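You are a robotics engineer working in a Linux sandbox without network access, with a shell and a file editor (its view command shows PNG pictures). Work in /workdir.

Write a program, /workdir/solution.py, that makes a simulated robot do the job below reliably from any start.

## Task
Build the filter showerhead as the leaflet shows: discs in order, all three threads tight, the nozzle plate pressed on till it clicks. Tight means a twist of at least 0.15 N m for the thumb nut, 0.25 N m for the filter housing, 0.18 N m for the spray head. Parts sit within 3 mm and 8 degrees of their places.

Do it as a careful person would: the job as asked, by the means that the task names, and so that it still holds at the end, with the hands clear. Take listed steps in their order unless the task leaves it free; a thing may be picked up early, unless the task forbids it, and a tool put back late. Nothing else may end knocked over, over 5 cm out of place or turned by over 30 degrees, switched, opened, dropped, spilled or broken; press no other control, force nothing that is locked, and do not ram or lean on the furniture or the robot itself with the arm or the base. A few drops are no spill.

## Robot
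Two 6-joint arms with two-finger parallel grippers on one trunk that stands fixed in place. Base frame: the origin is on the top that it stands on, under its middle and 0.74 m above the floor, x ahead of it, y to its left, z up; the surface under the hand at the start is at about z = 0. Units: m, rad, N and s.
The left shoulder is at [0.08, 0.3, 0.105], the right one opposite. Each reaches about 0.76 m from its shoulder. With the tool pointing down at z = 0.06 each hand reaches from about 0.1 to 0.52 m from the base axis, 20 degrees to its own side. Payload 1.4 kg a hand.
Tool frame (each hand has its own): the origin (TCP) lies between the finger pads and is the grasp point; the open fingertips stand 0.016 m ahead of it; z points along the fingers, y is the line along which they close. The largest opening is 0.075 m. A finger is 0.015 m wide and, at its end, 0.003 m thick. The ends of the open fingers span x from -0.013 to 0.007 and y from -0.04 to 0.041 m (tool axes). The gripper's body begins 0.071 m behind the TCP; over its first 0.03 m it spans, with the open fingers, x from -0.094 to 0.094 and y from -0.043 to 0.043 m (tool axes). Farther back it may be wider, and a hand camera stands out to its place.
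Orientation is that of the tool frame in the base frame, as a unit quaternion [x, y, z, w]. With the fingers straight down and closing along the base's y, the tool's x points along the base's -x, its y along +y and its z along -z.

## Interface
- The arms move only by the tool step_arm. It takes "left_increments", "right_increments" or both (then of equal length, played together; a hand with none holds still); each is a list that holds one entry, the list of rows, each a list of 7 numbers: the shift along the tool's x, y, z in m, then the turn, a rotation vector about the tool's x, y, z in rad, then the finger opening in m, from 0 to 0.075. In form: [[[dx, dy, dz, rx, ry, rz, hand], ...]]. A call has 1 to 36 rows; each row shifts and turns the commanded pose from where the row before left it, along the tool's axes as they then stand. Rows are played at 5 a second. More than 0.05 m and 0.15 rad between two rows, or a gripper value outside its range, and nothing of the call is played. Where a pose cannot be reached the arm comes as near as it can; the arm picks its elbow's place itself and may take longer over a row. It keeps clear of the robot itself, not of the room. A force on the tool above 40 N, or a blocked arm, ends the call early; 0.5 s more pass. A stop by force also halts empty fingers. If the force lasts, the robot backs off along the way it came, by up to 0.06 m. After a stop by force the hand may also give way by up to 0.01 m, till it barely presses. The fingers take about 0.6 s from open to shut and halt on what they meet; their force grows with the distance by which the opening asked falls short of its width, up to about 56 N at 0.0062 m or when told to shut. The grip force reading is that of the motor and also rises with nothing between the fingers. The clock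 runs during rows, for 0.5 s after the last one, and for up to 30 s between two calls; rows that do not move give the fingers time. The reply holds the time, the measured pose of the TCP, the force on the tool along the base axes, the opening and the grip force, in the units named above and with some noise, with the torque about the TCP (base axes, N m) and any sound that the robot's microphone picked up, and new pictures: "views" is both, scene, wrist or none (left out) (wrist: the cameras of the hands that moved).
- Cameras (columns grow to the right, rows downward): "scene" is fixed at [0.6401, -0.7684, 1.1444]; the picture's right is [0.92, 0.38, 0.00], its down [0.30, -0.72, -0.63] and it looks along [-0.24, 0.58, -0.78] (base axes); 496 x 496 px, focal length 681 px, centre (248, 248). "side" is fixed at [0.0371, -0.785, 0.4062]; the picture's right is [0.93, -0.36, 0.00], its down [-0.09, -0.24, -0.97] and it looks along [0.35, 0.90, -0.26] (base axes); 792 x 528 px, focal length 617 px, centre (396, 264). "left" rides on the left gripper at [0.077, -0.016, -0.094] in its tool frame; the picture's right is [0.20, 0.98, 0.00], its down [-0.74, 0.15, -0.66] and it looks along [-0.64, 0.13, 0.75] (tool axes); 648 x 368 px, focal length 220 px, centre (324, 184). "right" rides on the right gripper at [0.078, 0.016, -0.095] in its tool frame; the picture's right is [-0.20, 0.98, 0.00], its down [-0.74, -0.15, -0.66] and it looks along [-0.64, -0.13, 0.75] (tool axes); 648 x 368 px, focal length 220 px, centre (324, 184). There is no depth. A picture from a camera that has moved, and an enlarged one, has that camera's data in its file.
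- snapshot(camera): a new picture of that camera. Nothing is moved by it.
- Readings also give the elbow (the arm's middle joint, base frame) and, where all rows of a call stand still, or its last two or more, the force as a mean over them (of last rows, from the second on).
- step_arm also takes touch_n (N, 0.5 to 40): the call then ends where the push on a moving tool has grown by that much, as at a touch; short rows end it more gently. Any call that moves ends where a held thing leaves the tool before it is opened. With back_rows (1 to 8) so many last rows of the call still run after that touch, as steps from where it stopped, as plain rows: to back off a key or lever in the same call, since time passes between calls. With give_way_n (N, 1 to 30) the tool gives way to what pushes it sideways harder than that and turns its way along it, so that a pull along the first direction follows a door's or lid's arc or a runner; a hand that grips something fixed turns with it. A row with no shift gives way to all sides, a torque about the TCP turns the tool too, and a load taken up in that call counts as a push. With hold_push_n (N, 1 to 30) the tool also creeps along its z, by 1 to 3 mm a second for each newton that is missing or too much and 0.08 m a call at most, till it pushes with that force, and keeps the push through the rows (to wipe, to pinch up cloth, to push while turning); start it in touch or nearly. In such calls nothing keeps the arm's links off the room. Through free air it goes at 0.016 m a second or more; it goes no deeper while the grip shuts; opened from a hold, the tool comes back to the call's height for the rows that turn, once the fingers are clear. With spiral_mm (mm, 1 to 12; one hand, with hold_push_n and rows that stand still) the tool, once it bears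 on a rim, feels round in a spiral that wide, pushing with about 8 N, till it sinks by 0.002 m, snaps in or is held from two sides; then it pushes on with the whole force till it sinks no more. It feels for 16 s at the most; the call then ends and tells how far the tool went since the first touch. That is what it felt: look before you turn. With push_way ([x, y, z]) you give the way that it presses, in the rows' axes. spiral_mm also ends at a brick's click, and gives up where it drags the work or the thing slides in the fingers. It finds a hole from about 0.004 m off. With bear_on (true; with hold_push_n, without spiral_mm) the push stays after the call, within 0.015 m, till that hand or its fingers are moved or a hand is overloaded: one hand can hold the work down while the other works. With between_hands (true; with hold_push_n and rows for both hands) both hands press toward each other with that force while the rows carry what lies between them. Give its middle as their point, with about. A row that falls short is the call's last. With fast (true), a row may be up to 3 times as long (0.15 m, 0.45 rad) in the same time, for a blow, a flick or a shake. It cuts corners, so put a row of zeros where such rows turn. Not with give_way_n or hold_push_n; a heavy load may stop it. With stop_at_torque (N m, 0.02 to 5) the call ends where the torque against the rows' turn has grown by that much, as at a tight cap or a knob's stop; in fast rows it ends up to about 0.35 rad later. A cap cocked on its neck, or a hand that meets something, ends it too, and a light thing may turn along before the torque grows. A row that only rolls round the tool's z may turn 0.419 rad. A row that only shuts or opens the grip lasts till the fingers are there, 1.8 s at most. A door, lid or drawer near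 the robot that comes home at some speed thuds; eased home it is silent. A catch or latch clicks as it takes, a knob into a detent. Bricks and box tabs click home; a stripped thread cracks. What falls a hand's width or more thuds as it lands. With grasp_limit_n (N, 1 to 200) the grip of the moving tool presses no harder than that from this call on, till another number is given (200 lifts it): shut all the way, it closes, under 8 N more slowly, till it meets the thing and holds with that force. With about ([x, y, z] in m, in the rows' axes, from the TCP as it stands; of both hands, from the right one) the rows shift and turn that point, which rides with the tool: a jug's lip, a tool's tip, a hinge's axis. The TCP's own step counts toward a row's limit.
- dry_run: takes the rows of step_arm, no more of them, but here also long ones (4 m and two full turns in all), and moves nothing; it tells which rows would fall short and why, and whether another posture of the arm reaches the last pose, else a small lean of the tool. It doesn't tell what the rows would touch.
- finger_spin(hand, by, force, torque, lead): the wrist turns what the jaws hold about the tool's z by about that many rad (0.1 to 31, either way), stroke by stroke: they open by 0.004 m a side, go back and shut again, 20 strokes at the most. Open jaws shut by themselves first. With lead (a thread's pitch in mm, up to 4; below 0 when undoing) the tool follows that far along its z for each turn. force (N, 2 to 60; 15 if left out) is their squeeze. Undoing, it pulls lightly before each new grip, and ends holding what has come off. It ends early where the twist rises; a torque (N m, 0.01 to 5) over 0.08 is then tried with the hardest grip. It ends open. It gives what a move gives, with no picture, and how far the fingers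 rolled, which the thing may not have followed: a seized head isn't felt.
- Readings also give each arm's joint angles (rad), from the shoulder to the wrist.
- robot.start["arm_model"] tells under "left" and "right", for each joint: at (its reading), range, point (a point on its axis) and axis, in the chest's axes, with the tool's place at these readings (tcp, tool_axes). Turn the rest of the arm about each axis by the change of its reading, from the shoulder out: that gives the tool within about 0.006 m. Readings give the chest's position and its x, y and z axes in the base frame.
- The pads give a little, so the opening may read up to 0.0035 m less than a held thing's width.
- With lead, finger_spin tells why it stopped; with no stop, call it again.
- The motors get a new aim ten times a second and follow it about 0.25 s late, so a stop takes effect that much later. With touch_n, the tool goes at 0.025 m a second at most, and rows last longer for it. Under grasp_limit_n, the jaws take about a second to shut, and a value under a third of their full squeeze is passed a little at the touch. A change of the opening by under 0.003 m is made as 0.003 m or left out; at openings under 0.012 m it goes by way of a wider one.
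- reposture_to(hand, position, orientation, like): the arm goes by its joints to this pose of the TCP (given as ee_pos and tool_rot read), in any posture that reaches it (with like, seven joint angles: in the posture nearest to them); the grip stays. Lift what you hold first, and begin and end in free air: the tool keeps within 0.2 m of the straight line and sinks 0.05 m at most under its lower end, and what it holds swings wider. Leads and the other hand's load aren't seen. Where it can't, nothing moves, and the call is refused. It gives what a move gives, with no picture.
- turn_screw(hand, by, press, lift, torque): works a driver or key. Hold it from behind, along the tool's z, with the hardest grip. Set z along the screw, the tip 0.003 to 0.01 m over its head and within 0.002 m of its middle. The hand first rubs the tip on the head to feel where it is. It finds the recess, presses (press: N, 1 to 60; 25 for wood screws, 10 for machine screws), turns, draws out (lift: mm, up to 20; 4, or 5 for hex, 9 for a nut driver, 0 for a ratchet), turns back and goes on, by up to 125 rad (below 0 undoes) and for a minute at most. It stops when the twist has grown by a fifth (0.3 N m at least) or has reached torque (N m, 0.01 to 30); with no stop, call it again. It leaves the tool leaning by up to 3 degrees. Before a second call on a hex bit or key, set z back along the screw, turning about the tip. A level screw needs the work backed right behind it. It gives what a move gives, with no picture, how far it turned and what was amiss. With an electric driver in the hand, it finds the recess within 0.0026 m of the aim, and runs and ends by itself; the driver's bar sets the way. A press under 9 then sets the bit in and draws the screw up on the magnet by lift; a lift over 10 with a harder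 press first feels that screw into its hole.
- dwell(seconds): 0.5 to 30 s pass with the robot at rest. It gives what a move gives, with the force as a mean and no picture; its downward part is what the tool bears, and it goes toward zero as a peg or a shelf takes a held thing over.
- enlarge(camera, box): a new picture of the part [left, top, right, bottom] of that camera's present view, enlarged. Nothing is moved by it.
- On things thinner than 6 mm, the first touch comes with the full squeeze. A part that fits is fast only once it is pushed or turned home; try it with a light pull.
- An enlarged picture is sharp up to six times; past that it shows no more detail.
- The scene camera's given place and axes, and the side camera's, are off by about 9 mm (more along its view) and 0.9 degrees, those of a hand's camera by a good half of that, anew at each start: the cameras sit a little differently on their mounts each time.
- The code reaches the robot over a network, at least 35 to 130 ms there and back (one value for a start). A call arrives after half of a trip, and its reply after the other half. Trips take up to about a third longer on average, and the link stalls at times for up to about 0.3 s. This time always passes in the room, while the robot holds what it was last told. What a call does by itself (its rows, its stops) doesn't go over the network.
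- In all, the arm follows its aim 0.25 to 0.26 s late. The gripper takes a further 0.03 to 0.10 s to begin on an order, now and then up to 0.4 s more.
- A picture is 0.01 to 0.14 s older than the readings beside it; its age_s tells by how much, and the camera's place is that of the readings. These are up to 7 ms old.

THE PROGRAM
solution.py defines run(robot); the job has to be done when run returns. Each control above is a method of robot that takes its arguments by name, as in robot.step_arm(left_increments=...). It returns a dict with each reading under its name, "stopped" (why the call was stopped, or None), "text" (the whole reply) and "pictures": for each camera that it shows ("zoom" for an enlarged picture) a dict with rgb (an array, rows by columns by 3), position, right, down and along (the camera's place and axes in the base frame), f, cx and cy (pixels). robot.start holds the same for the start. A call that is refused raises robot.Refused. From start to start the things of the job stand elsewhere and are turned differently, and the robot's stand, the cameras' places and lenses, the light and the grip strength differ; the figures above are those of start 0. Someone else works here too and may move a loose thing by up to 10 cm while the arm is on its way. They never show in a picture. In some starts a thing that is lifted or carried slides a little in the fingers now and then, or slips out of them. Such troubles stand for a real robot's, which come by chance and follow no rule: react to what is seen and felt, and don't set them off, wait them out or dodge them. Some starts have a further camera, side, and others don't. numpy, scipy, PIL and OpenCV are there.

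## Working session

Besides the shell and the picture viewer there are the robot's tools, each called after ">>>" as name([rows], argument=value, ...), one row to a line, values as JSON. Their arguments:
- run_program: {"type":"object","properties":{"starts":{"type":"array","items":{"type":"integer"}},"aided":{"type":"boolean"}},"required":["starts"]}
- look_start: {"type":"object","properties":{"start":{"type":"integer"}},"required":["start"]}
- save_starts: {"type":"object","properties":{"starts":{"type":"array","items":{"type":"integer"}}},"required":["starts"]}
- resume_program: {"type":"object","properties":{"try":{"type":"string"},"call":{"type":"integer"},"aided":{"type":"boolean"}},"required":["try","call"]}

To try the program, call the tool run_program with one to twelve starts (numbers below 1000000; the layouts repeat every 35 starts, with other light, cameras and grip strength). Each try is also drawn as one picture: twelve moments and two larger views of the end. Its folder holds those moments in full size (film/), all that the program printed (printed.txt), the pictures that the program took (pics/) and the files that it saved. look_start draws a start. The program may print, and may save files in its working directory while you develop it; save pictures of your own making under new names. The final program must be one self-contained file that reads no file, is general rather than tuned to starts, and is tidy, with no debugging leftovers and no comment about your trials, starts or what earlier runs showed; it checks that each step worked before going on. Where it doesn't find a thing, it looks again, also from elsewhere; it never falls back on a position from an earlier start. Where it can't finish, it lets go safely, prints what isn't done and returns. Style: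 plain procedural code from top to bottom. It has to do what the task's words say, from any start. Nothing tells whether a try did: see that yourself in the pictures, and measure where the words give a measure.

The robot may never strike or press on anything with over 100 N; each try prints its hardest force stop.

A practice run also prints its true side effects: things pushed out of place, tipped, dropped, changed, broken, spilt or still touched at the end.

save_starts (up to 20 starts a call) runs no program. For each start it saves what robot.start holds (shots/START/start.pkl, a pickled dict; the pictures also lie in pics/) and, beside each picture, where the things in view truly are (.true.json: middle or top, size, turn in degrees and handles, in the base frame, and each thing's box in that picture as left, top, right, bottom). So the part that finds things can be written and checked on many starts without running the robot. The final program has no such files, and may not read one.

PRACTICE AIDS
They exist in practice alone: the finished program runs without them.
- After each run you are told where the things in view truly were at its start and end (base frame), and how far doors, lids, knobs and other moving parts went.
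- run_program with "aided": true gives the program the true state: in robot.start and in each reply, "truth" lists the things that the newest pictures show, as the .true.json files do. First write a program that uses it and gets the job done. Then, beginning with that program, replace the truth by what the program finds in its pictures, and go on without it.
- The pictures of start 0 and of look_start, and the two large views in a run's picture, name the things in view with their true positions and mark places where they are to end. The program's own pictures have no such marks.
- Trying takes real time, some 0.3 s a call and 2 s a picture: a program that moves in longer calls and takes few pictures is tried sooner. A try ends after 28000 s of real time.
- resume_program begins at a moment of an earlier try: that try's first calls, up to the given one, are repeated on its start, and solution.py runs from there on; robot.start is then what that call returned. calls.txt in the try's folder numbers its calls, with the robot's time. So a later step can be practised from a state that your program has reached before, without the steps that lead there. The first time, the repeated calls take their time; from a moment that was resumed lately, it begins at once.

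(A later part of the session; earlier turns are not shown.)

```bash
cd /workdir; cat src/f_colour.py src/g_calib.py src/h_find.py
```

```text
# ---------------------------------------------------------------- colours

# Lightness, redness and yellowness (see tint), and how much each may differ.
COLOURS = {"table": ((4.9, 0.015, 0.01), (0.45, 0.055, 0.05)), "pale": ((5.25, 0.16, 0.1), (0.35, 0.05, 0.045)),
           "black": ((3.75, 0.2, 0.15), (0.5, 0.15, 0.2)), "red": ((4.55, 0.9, 0.4), (0.45, 0.32, 0.15)),
           "orange": ((4.85, 0.58, 0.58), (0.35, 0.13, 0.13)), "yellow": ((4.9, 0.29, 0.85), (0.45, 0.1, 0.27)),
           "green": ((5.05, -0.01, 0.27), (0.45, 0.06, 0.09)), "blue": ((4.6, -0.33, -0.42), (0.5, 0.14, 0.14)),
           "wood": ((5.05, 0.29, 0.34), (0.4, 0.07, 0.09))}


def pixel_grid(view, step):
    rows, columns = view["rgb"].shape[:2]
    return np.stack(np.meshgrid(np.arange(step // 2, columns, step), np.arange(step // 2, rows, step)), -1)


def on_level(view, pixels, z):
    """Where the rays through these pixels meet a level plane."""
    way = rays(view, pixels)
    return view["p"] + way * ((z - view["p"][2]) / np.minimum(way[..., 2:], -1e-3))


def open_view(view):
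    """A mask of the pixels in which the robot itself does not show."""
    if "open" not in view:
        met = behind_robot(view, view["p"] + rays(view, pixel_grid(view, 4)), 0)
        view["open"] = cv2.resize(1 - met.astype(np.float32), view["rgb"].shape[1::-1]) > 0.9
    return view["open"]


def logs(view):
    r, g, b = np.moveaxis(np.log(cv2.GaussianBlur(view["rgb"].astype(np.float32), (0, 0), 0.7) + 10), -1, 0)
    return np.dstack([(r + g + b) / 3, r - g, g - b])


def find_cast(views):
    """A camera's colour cast, from the bluest part of the table."""
    some = np.vstack([logs(view)[4::8, 4::8][norm(on_level(view, pixel_grid(view, 8), 0)[..., :2] - [0.3, 0]) < 0.5] for view in views])
    some = some[some[:, 0] > 4.5]
    low, high = np.percentile(some[:, 1] + some[:, 2], [3, 25])
    state["cast", views[0]["hand"]] = np.median(some[abs(some[:, 1] + some[:, 2] - (low + high) / 2) < (high - low) / 2], 0) * [0, 1, 1]


def tint(view):
    """Each pixel's lightness, redness and yellowness as logarithms, the last two counted from the table's."""
    if "tint" not in view:
        view["tint"] = (logs(view) - state["cast", view["hand"]]).astype(np.float32)
    return view["tint"]


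def painted(view, colour):
    """For each pixel, how much it is of a colour and whether it can be seen at all."""
    if colour not in view:
        if colour == "edge":
            slope = np.sqrt(sum(cv2.Sobel(tint(view)[..., 0], -1, k, 1 - k) ** 2 for k in (0, 1)))
            like = cv2.GaussianBlur(np.clip(slope / 0.3 - 0.15, 0, 1), (0, 0), 1)
        else:
            if "odds" not in view:
                odds = {name: np.exp(-0.5 * norm((tint(view) - mean) / spread) ** 2) for name, (mean, spread) in COLOURS.items()}
                view["odds"] = {name: (odd / (0.1 + sum(odds.values()))).astype(np.float16) for name, odd in odds.items()}
            like = 1.1 * view["odds"][colour]
        view[colour] = np.pad(np.dstack([like * open_view(view), open_view(view)])[1:-1, 1:-1], [(1, 1), (1, 1), (0, 0)]).astype(np.float32)
    return view[colour]


def blobs(view):
    """The middles and colours of the round patches that the table surrounds."""
    t = tint(view)
    things = cv2.morphologyEx(((norm(t[..., 1:]) > 0.16) | (t[..., 0] < 4.2) | ~open_view(view)).astype(np.uint8),
                              cv2.MORPH_OPEN, np.ones((3, 3), np.uint8))
    found = []
    for border in cv2.findContours(things, cv2.RETR_LIST, cv2.CHAIN_APPROX_NONE)[0]:
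        pixels = border[:, 0]
        if len(pixels) < 20 or not inside(view, pixels, 1).all() or not open_view(view)[pixels[:, 1], pixels[:, 0]].all():
            continue
        (_, radius), middle = cv2.minEnclosingCircle(on_level(view, pixels, 0.007)[:, :2].astype(np.float32)), pixels.mean(0)
        area, hull = cv2.contourArea(border), cv2.contourArea(cv2.convexHull(border))
        ring = (middle + 0.7 * (pixels - middle)).astype(int)
        if 0.005 < radius < 0.05 and area > 0.9 * hull and things[ring[:, 1], ring[:, 0]].mean() > 0.8:
            found.append((middle, np.median(t[ring[:, 1], ring[:, 0]], 0)))
    return found


# ---------------------------------------------------------------- learning how the arms really stand

def tip_corners(gap):
    return np.array([[0.007, s * (gap / 2 + 0.0015), 0.016] for s in (1, -1)])


def find_tips(views):
    """The pixels of the two fingertips, which stay in place while the background changes."""
    grey = np.median([view["rgb"].mean(-1, dtype=np.float32) for view in views], 0).astype(np.float32)
    fine = cv2.resize(grey, None, fx=5, fy=5, interpolation=cv2.INTER_CUBIC)
    dark = fine < (np.percentile(grey, 10) + np.percentile(grey, 50)) / 2
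    labels = cv2.connectedComponents(dark.astype(np.uint8))[1]
    rows, columns = np.nonzero(labels == np.bincount(labels[dark]).argmax())
    p, axes = true_pose(views[0]["hand"], views[0]["q"])
    guesses = project(views[0], p + tip_corners(views[0]["gap"]) @ axes.T)[:, 0]
    tips = []
    for guess in guesses:
        side = (columns / 5 - guesses.mean()) * (guess - guesses.mean()) > 0
        top = np.sort(rows[side])[12]
        tips.append([columns[side & (rows < top + 9)].mean() / 5 - 0.4, top / 5 - 0.7])
    state["tips", views[0]["hand"]] = views[0], np.array(tips)


def softened(miss, scale):
    """Misses whose squares grow only slowly beyond a scale."""
    return np.sign(miss) * scale * np.sqrt(np.log1p((miss / scale) ** 2))


def cameras(views):
    return np.array([view["p"] for view in views]), np.array([view["R"] for view in views])


def calibrate(views, misses, more=()):
    """Finds the arms' errors, and more unknowns, that make the misses seen from these views least."""
    hands = np.array([view["hand"] for view in views])
    q = np.array([view["q"] for view in views])

    def total(x):
        p, axes, rest = np.zeros((len(q), 3)), np.zeros((len(q), 3, 3)), [x[:48]]
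        for hand, e in zip(SIDE, USUAL + SPREAD * x[:48].reshape(2, 24)):
            p[hands == hand], axes[hands == hand] = camera_at(hand, *true_pose(hand, q[hands == hand], e), e)
            view, tips = state["tips", hand]
            offset, mounted = camera_at(hand, np.zeros(3), np.eye(3), e)
            rest.append(6 * (project(dict(view, p=offset, R=mounted), tip_corners(view["gap"])) - tips).ravel())
        return np.concatenate([misses(x[48:], p, axes), *rest])

    x = least_squares(total, np.concatenate([(errors[hand] - USUAL) / SPREAD for hand in SIDE] + [more]), max_nfev=6).x
    errors.update(zip(SIDE, USUAL + SPREAD * x[:48].reshape(2, 24)))
    for view in views:
        placed(view)
    return x[48:]


def calibrate_roughly(views):
    """Makes the views agree on where the coloured patches lie, whatever they are."""
    calibrate(views, lambda *_: [])
    spots = [(i, np.r_[(pixel - view["c"]) / view["f"], 1], colour) for i, view in enumerate(views) for pixel, colour in blobs(view)]
    if len(spots) < 10:
        raise Trouble("too little is seen on the table")
    index, ways, colours = (np.array(column) for column in zip(*spots))
    a, b = np.nonzero((index[:, None] < index) & (norm((colours[:, None] - colours) * [0.4, 1, 1]) < 0.25))

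    def apart(p, axes):
        way = apply(axes[index], ways)
        ground = p[index] + way * (0.01 - p[index, 2:]) / np.minimum(way[:, 2:], -0.1)
        return (ground[a] - ground[b])[:, :2]

    for reach in (0.1, 0.04, 0.015):
        near = norm(apart(*cameras(views))) < reach
        a, b = a[near], b[near]
        calibrate(views, lambda _, p, axes: softened(apart(p, axes).ravel(), reach / 5) / 0.003)


# ---------------------------------------------------------------- measuring where things are

def refine(things, views, reaches=(3, 2, 1), arms=False):
    """Shifts and tilts things, each by about its play, till their outlines lie on the edges in the views.

    The reaches, in mm, say how far off an edge may be in each round. With arms, the arms' errors are learnt too."""
    first = np.array([[thing["p"], thing["axis"]] for thing in things])
    play = np.array([thing["play"] for thing in things])
    frames = np.array([frame(axis) for axis in first[:, 1]])
    x = np.zeros(5 * len(things))

    def moves(x):
        x = x.reshape(-1, 5)
        return x[:, :3] * play[:, [0, 0, 1]], rot(apply(frames[:, :, :2], x[:, 3:] * play[:, 2:]))

    for reach in reaches:
        turns, found = moves(x)[1], []
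        for k, thing in enumerate(things):
            for i, view in enumerate(views):
                points, normals = contour(view, thing["shape"], thing["p"], thing["axis"])
                if len(points) > 5:
                    pixels = max(1.5, reach / 1000 * view["f"] / norm(view["p"] - thing["p"]))
                    at = project(view, thing["p"] + points)
                    if pixels > 8:
                        edge, trust = edges(view, at + best_shift(view, at, normals, pixels), normals, 3 + pixels / 8)
                    else:
                        edge, trust = edges(view, at, normals, pixels)
                    weight = np.sqrt(trust * 10000 / view["f"] / (len(points) + 30))
                    found.append(np.c_[np.tile([k, i, view["f"], max(0.5, pixels / 4)], (len(points), 1)), points @ turns[k], normals, edge - view["c"], weight, trust])
        if not found:
            return np.zeros(len(things))
        found = np.vstack(found)
        (k, i), (f, scale), (weight, trust) = found[:, :2].T.astype(int), found[:, 2:4].T, found[:, 11:].T

        def off_edge(x, p, axes):
            shifts, turns = moves(x)
            local = np.einsum("ni,nij->nj", (first[:, 0] + shifts)[k] + np.einsum("nij,nj->ni", turns[k], found[:, 4:7]) - p[i], axes[i])
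            return ((f[:, None] * local[:, :2] / local[:, 2:] - found[:, 9:11]) * found[:, 7:9]).sum(1)

        def misses(x, p, axes):
            return np.r_[weight * softened(off_edge(x, p, axes), scale), x]

        x = calibrate(views, misses, x) if arms else least_squares(misses, x, args=cameras(views), max_nfev=8).x
        for thing, (p, axis), shift, turned in zip(things, first, *moves(x)):
            thing.update(p=p + shift, axis=turned @ axis)
    on_edge = trust * np.exp(-(off_edge(x, *cameras(views)) / (1.5 * scale)) ** 2)
    return np.bincount(k, on_edge, len(things)) / (np.bincount(k, minlength=len(things)) + 10)


# ---------------------------------------------------------------- finding things by their colours

def hoop(radius, z, count=12):
    angle = np.linspace(0, 2 * np.pi, count, endpoint=False) + 100 * radius
    return np.c_[radius * np.cos(angle), radius * np.sin(angle), np.full(count, z)] / 1000


def dots(xs, ys, z):
    return np.array([(x, y, z) for x in xs for y in ys]) / 1000


def fringe(x, y, z):
    return np.vstack([dots((-x, x), (-0.7 * y, 0, 0.7 * y), z), dots((-0.8 * x, -0.3 * x, 0.3 * x, 0.8 * x), (-y, y), z)])


def patch(colour, radius, z, hole=True):
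    """The marks of a round patch: its colour inside the rim, not outside or in its hole, and table around it."""
    return [(np.vstack([hoop(0.6 * radius, z, 6), hoop(0.85 * radius, z)]), colour, 0.8 if hole else 0.5),
            (hoop(1.2 * radius + 2, z), colour, -0.8), (hoop(2, z - 2, 3), colour, -0.3 if hole else 0.3),
            (hoop(1.2 * radius + 12, 0, 8), "table", 0.2)]


# What each kind of thing shows as it lies about: points (mm), their colour and their weight.
MARKS = {
    "pale": patch("pale", 23, 10), "copper": patch("yellow", 23, 13), "carbon": patch("black", 23, 13),
    "clay": patch("orange", 23, 13), "zeolite": patch("green", 23, 13), "nut": patch("blue", 14, 11),
    "plate": patch("pale", 29, 13, False), "head": patch("pale", 25, 62, False),
    "limiter": [(hoop(3, 14, 6), "yellow", 0.8), (hoop(13, 12, 6), "yellow", -1), (hoop(16, 5, 6), "table", 0.2)],
    "seal": [(hoop(27.5, 20, 24), "red", 1.3), (hoop(20, 20), "red", -1)],
    "washer": [(hoop(8.7, 20), "black", 1.5), (hoop(15, 20), "black", -1), (hoop(22, 8), "wood", 0.3)],
    "board": [(np.vstack([fringe(66, 36, 8), dots((20,), (-20, 20), 8)]), "wood", 0.7), (fringe(75, 45, 8), "wood", -0.7),
              (hoop(27.5, 20) - [0.024, 0, 0], "red", 0.4)],
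    "block": [(fringe(46, 36, 28), "wood", 0.5), (hoop(17, 74), "pale", 0.3),
              (np.vstack([fringe(47, 37, 15), dots((-65, -57, 57, 65), (-6, 6), 2)]), "table", -0.5),
              (np.vstack([dots((-63, 63), (-32, -22, 22, 32), 0), dots((-40, -15, 15, 40), (-52, 52), 10)]), "table", 0.7)],
    "housing": [(dots((-35, -15, 5, 25, 40), (-29, 29), 29), "edge", 0.5),
                (np.vstack([dots((-65, -48, 50), (-20, 20), 50), dots((-65, -48, 50), (0,), 58)]), "edge", 0.4),
                (np.vstack([dots((-61, -53, 49), (-14, 0, 14), 55), dots((58,), (0,), 36)]), "table", -0.7),
                (np.vstack([dots((-50, -20, 10, 40), (-43, 43), 29), dots((-15, 0, 15), (-10, 10), 40)]), "edge", -0.5),
                (np.vstack([dots((-50, -20, 10, 40), (-45, 45), 29), dots((63,), (-24, 24), 29)]), "table", 0.7)],
    "leaflet": [(np.vstack([dots(range(-195, 200, 39), (-95 + z / 2,), z) for z in (20, 100, 200)]), "pale", 0.3),
                (np.vstack([dots(range(-175, 180, 25), (-95 + z / 2,), z) for z in (45, 110, 175)]), "edge", 0.6),
                (dots(range(-195, 200, 39), (-115,), 0), "table", 0.3), (dots((-225, 225), (-95, -80, -65), 0), "table", 0.3)],
}


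def tipped(poses):
    """The axes of poses given as x, y, z, a tilt about x and y, and a turn about z."""
    return rot(poses[..., 3:] * [1, 1, 0]) @ turn(2, poses[..., 5])


def likeness(kind, views, poses):
    """How well a kind of thing at each of these poses explains the views; about 1 at best."""
    if len(poses) > 5000:
        return np.concatenate([likeness(kind, views, some) for some in np.array_split(poses, len(poses) // 5000 + 1)])
    score, axes = 0, np.swapaxes(tipped(poses), 1, 2)
    for points, colour, weight in MARKS[kind]:
        places = poses[:, None, :3] + points @ axes
        total = sum(sample(painted(view, colour), project(view, places)) for view in views)
        score = score + weight * (total[..., 0] / (total[..., 1] + 0.1)).mean(-1)
    return score


def improve(kind, views, start, spread, count=150):
    """The best pose near this one and its likeness, by ever closer trials."""
    dice, best = np.random.RandomState(0), start[None]
    for shrink in 0.7 ** np.arange(7):
        poses = np.vstack([best, best[dice.randint(len(best), size=count)] + shrink * dice.randn(count, 6) * spread])
        scores = likeness(kind, views, poses)
        best = poses[np.argsort(-scores)[:count // 20]]
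    return best[0], scores.max()


def candidates(kind, views, middle, reach, posts, count):
    """The likeliest poses for a kind of thing within reach of a point, clear of the posts."""
    size = norm(MARKS[kind][0][0][:, :2]).max()
    step, turns = np.clip(size / 4, 0.003, 0.04), 24 if size > 0.04 else 1
    places = np.stack(np.meshgrid(*[np.arange(-reach, reach, step)] * 2), -1).reshape(-1, 2)
    places = places[norm(places) < reach] + middle[:2]
    places = places[beside(places, posts).min(1) > min(size / 2, 0.015)]
    if not len(places):
        return []
    poses = np.vstack([np.c_[places, np.zeros((len(places), 3)), np.full(len(places), yaw)] for yaw in np.arange(turns) * 2 * np.pi / turns])
    scores, found = likeness(kind, views, poses), []
    for _ in range(min(count, len(poses))):
        best = poses[scores.argmax()]
        scores[(norm(poses[:, :2] - best[:2]) < 0.03) & (np.cos(poses[:, 5] - best[5]) > 0.7)] = -9
        found.append(improve(kind, views, best, np.array([step / 2, step / 2, 0, 0, 0, 0.15 * (turns > 1)])))
    return found
```

```bash
cd /workdir; cat src/i_parts.py; cat sub.py tr.py; cat e28.py
```

```text
# ---------------------------------------------------------------- the parts

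def profile(*rows):
    """Radius and height (mm) along the side of a round body, and whether a rim shows there."""
    return np.array(rows, float) * [0.001, 0.001, 1]


def disc(hole, radius, height):
    return profile((hole, 0, 1), (radius, 0, 0), (radius, 0.3, 1), (radius, height - 0.7, 1), (radius - 0.7, height, 0),
                   (hole + 1.4, height, 0), (hole, height - 1.4, 1), (hole, 0, 0))


def band(inner, outer, height):
    return profile((inner, 0.5, 1), (inner + 0.5, 0, 0), (outer - 0.5, 0, 0), (outer, 0.5, 1), (outer, height - 0.5, 1),
                   (outer - 0.5, height, 0), (inner + 0.5, height, 0), (inner, height - 0.5, 1), (inner, 0.5, 0))


DISC, MESH = disc(5.6, 23, 13), disc(5.6, 23, 8)

# The marks by which each thing is found, and its shape.
KINDS = {
    "leaflet": ("leaflet", None), "board": ("board", None),
    "stand": ("block", profile((0, 52, 0), (31, 52, 1), (31, 60, 1), (24.3, 60, 0), (24.3, 73, 0), (23, 74, 1), (4.9, 74, 0),
                               (4.9, 154, 1), (4.5, 154, 0), (4.5, 165.5, 0), (4.1, 166, 0), (4.1, 168, 1), (0, 168, 0))),
    "copper disc": ("copper", DISC), "clay disc": ("clay", DISC), "zeolite disc": ("zeolite", DISC),
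    "carbon disc": ("carbon", DISC), "thumb nut": ("nut", disc(5.3, 14, 13)),
    "first mesh": ("pale", MESH), "second mesh": ("pale", MESH), "calcium disc": ("pale", DISC),
    "spray head": ("head", profile((0, 0, 0), (15.6, 0, 1), (15.6, 24.7, 0), (29, 43.5, 0), (29, 53.5, 1), (25, 53.5, 0),
                                   (25, 60.8, 0), (23.8, 62, 1), (0, 62, 0))),
    "nozzle plate": ("plate", profile((0, 0, 0), (29, 0, 1), (29, 10.5, 1), (27, 12.5, 0), (0, 12.5, 0))),
    "flow limiter": ("limiter", profile((0, 0, 0), (5.2, 0, 0), (6.5, 1, 1), (6.5, 18.5, 1), (5.2, 20, 1), (0, 20, 0))),
    "housing": ("housing", profile((0, 16, 0), (24.8, 16, 0), (24.8, 1.5, 0), (26.3, 0, 1), (29, 0, 1), (29, 16, 1), (28.4, 16, 0),
                                   (28.4, 110.5, 1), (28.4, 113.5, 1), (24, 116, 0), (10.4, 116, 0), (10.2, 131, 1),
                                   (8.4, 131, 0), (7, 129.6, 1), (7, 120, 0), (0, 120, 0))),
    "seal": ("seal", band(25, 29.4, 5)), "washer": ("washer", band(7.1, 10.4, 5)),
}


def thing_at(name, pose):
    """A thing lying at a pose of its marks; its play says how far it may be from there sideways, in height and in tilt."""
    axes = tipped(pose)
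    thing = {"name": name, "shape": KINDS[name][1], "p": pose[:3], "axis": axes[:, 2], "yaw": pose[5], "play": (0.01, 0.001, 0)}
    if name == "housing":
        thing.update(p=pose[:3] + axes @ [-0.0655, 0, 0.029], axis=axes[:, 0], play=(0.01, 0.002, 0.05))
    elif name in ("seal", "washer"):
        thing.update(p=pose[:3] + 0.0175 * axes[:, 2], play=(0.005, 0.003, 0.2))
    return thing


def middle_of(thing):
    return thing["p"] + (0 if thing["shape"] is None else thing["axis"] * thing["shape"][:, 1].max() / 2)


def note(thing):
    """Enters a thing, with the room that it takes, among those that are known."""
    name, p, yaw = thing["name"], thing["p"], thing["yaw"]
    if name == "leaflet":
        posts = [post(p + turn(2, yaw) @ [0, y, 0], 0, top, (0.215, 0.1 - top / 3), yaw) for y, top in ((0.012, 0.04), (0.02, 0.1), (0.03, 0.16), (0.04, 0.22), (0.05, 0.28))]
    elif name == "board":
        posts = [post(p, 0, 0.008, (0.07, 0.04), yaw), post(p + turn(2, yaw) @ [-0.024, 0, 0], 0, 0.014, (0.015, 0.034), yaw),
                 post(p + turn(2, yaw) @ [0.046, 0, 0], 0, 0.014, (0.006, 0.006), yaw)]
    elif name == "stand":
        posts = [post(p, 0, 0.031, (0.051, 0.041), yaw), post(p, 0, 0.006, (0.071, 0.012), yaw), post(p, 0.031, 0.075), post(p, 0.005, 0.168)]
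    elif name == "housing":
        yaw = np.arctan2(thing["axis"][1], thing["axis"][0])
        posts = [post(middle_of(thing), 0, top, (0.066, half), yaw) for half, top in ((0.029, 0.044), (0.02, 0.058))]
    else:
        radius, height = thing["shape"][:, :2].max(0)
        posts = [post(middle_of(thing), radius, p[2] + height + radius * norm(thing["axis"][:2]))]
    things[name] = dict(thing, posts=posts)


def spot(name, views, middle=np.array([0.35, 0.05]), reach=0.62):
    """The thing where it fits these views best, and how sure that is; 1 is a clear sight."""
    kind, shape = KINDS[name]
    posts = obstacles(*things) if kind in ("seal", "washer") else obstacles(name, "seal", "washer")
    best = None, 0
    for pose, like in candidates(kind, views, middle, reach, posts, 12 if kind in ("housing", "block") else 3):
        if kind in ("seal", "washer"):
            pose, like = improve(kind, views, pose, np.array([0.004, 0.004, 0.002, 0.3, 0.3, 0]), 400)
        thing = thing_at(name, pose)
        sure = like if shape is None else 0.6 * like + refine([thing], views, (5, 3, 2, 1))[0]
        if kind == "block":
            turns = np.c_[np.tile([*thing["p"], 0, 0], (60, 1)), np.radians(np.arange(0, 180, 3))]
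            thing["yaw"] = turns[likeness(kind, views, turns).argmax(), 5]
        if sure > best[1]:
            best = thing, sure
    return best


# ---------------------------------------------------------------- looking over the table

SURVEY = np.array([[-0.3, -0.3, 1.7, 1.3, 0.3, -1.1], [0, -0.3, 1.8, 1.2, 0.5, -1.7], [0.2, -0.2, 1.4, 1.4, 0.6, -1.9],
                   [1, -0.1, 1.7, 1.4, 1, -1.2], [1.1, -0.5, 1.9, 1.3, 0.4, -1.8], [0.4, -0.5, 1.8, 1.3, 0.2, -1.2],
                   [-0.2, -0.45, 1.8, 1.35, 0, 0], [-0.6, -0.4, 1.8, 1.3, -0.4, 1.4]])


def sweep(hand):
    """Pictures of the table from high postures."""
    views = []
    for q in SURVEY:
        travel(hand, q * [SIDE[hand], 1, 1, 1, SIDE[hand], SIDE[hand]])
        views.append(snapshot(hand))
    travel(hand, REST)
    return views


def identify(views):
    """Calibrates the arms on the views and finds everything in them."""
    calibrate_roughly(views)
    for name in KINDS:
        if name == "spray head":
            discs = [thing for thing in things.values() if thing["shape"] is not None]
            refine(discs, views, (3, 2, 1), arms=True)
            pale = sorted(discs[-3:], key=lambda thing: thing["p"][2] + thing["shape"][:, 1].max())
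            for thing, called in zip(pale, ("first mesh", "second mesh", "calcium disc")):
                thing.update(name=called, shape=KINDS[called][1], p=thing["p"] * [1, 1, 0])
            for thing in discs:
                note(thing)
        near = (things["board"]["p"], 0.08) if name in ("seal", "washer") else (np.array([0.35, 0.05]), 0.85 if name == "leaflet" else 0.62)
        thing, sure = spot(name, views, *near)
        thing["sure"] = sure  # dev
        note(thing)


def look_at(hand, point, tilt=0.3, distance=0.2, swing=0.0, slant=-0.25, more_posts=()):
    """Takes a hand's camera to where it sees a point about as asked; tells whether there is such a place.

    The swing is counted from the way the arm reaches out, the slant from the middle of the picture toward the fingers."""
    wishes = np.stack(np.meshgrid(np.arange(-1.8, 1.81, 0.15), np.arange(-0.6, 0.61, 0.15), (1, 1.2, 1.45)), -1).reshape(-1, 3)
    axes = tool_axes(bearing(hand, point) + swing + wishes[:, 0], tilt + wishes[:, 1])
    offset, camera = camera_at(hand, np.zeros(3), axes)
    q = joints_for(hand, point - offset - unit(camera @ [0, slant, 1]) * distance * wishes[:, 2:], axes)
    cost = norm(wishes * [1, 1.5, 1.5] - [0, 0, 1.5])
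    cost[(slack(q) < 0.08) | (clearance(hand, q, np.vstack([obstacles(), *more_posts]), 0.04) < 0.02)] = np.inf
    if np.isfinite(cost.min()):
        travel(hand, q[cost.argmin()])
    return np.isfinite(cost.min())


def survey():
    for hand in SIDE:
        follow(hand, np.linspace(joints(hand), REST, 9)[1:])
    views = []
    for hand in SIDE:
        views += sweep(hand)
        find_cast(views[-len(SURVEY):])
        find_tips(views[-len(SURVEY):])
    state["views"] = list(views)
    identify(views)
    rod = things["stand"]["p"] * [1, 1, 0] + [0, 0, 0.11]
    for hand in SIDE:
        for tilt, distance, swing, slant in ((0.6, 0.19, -0.9, -0.2), (0.85, 0.17, 0, 0), (0.6, 0.19, 0.9, -0.2)):
            if look_at(hand, rod, tilt, distance, swing, slant):
                views += [close_up(hand, rod, 0.075), snapshot(hand)]
        travel(hand, REST)
    firm = [things[name] for name in KINDS if name not in ("leaflet", "board", "housing", "seal", "washer")]
    for thing in firm:
        thing.update(p=thing["p"] * [1, 1, 0], play=(0.01, 0, 0))
    refine(firm, views, (14, 7, 3, 2, 1), arms=True)
    for thing in firm:
        note(thing)
    for name in ("board", "housing", "seal", "washer"):
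        note(spot(name, views, middle_of(things[name]), 0.025)[0])
    return views
def sub(f,a,b,n=1):
    p='/workdir/src/'+f; s=open(p).read(); assert s.count(a)>=1,(f,a); open(p,'w').write(s.replace(a,b))
def between(f,a,b,new):
    p='/workdir/src/'+f; s=open(p).read(); i=s.index(a); j=s.index(b,i+1) if b else len(s); open(p,'w').write(s[:i]+new+s[j:])
from off import *
fake(0)
ims=[]
kw=dict(a.split('=') for a in sys.argv[1:] if '=' in a); cols=int(kw.get('cols',4)); scale=float(kw.get('scale',0.6)); plain=kw.get('plain')
for spec in [a for a in sys.argv[1:] if '=' not in a]:
    run,st,sel=spec.split(':')
    for f in sorted(glob.glob(f'runs/{run}_start{st}/views/*.pkl')):
        b=os.path.basename(f)[:-4]; n=int(b[:4])
        if not any((x.isalpha() and b.endswith('_'+x)) or (not x.isalpha() and int(x.split('-')[0])<=n<=int(x.split('-')[-1])) for x in sel.split(',')): continue
        v=fix(pickle.load(open(f,'rb'))); errors.update(v.get('errors',{})); im=v['rgb'].copy()
        if not plain:
            for o,c in zip(v.get('objs',[]),[(255,0,0),(0,255,0),(255,255,0)]):
                if o['shape'] is not None: draw(v,o['p']+contour(v,o['shape'],o['p'],o['axis'])[0][::2],c,im)
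        im=flip(im); cv2.putText(im,f'{st}:{b} '+v.get('text','')[:36],(4,20),0,0.6,(255,255,0),2); ims.append(im)
montage(ims,min(cols,len(ims)),'/workdir/m.png',scale); print(len(ims))
TRY=[]
def grip(hand,name):
    to,lim,slow=TRY
    ws=np.round(np.linspace(opening[hand],to,int((opening[hand]-to)/0.0031)+1)[1:],4) if slow else [to]
    opening[hand]=to
    send(hand,[[0.0]*6+[float(w)] for w in ws]+still(hand,4),grasp_limit_n=lim); return True
def locate(name):
    travel('right',REST); r=command('step_arm',right_increments=[still('right',1)],views='both')
    t=[t for t in r['truth'] if t['name'].startswith('rubber')][0]; say('  TRUE',t['centre'],t['tilt'])
    note(dict(things[name],p=np.array(t['centre'])+(things['stand']['p']-[0.31,-0.05,0])*[1,1,0]-0.0025*UP,axis=UP))
def run(robot):
    restore(robot,'045_start1/ck_survey.pkl'); name='washer'; tilt=rad(42); hand='right'
    for lim in (200,12,4):
        out=[]
        for to in (0.006,0.004,0.003,0.002,0.001,0.0):
            fingers(hand,0.0133,lim); fingers(hand,to,lim); send(hand,still(hand,3)); out.append((to,width(hand),float(reading(hand,'grasp_force'))))
        say(lim,out)
    for wall,to,lim,slow,tips in ((0,0.016,200,1,0.001),(0,0.013,200,1,0.001),(0,0.010,200,1,0.001),(0,0.0,3,0,0.001),(1,0.002,200,1,0.001),(1,0.001,200,1,0.001),(1,0.0,4,0,0.001),(1,0.0,12,1,0.001)):
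        TRY[:]=to,lim,slow; PARTS[name].update(tips=tips,wall=wall,beyond=0.001*(not wall)); say('TRY',wall,to,lim,slow)
        try:
            if not take(name,hand,tilt,best_on_table(hand,things[name],tilt)[1]):
                locate(name); take(name,hand,tilt,best_on_table(hand,things[name],tilt)[1])
            for k in range(2):
                t=seen_closely(hand,in_hand(hand),4); p,A=pose(hand)
                say('  inhand',t and np.round((t['p']-p-A@CORNER)@turn(2,heading_of(hand))*1000,1),status(hand))
                if k==0: q=joints(hand); travel(hand,REST); travel(hand,q)
            lay_down(hand,dict(things[name],p=np.array([0.3,-0.36,0.001]),axis=UP),tilt)
        except Slip:
            let_go(hand)
        locate(name)
```

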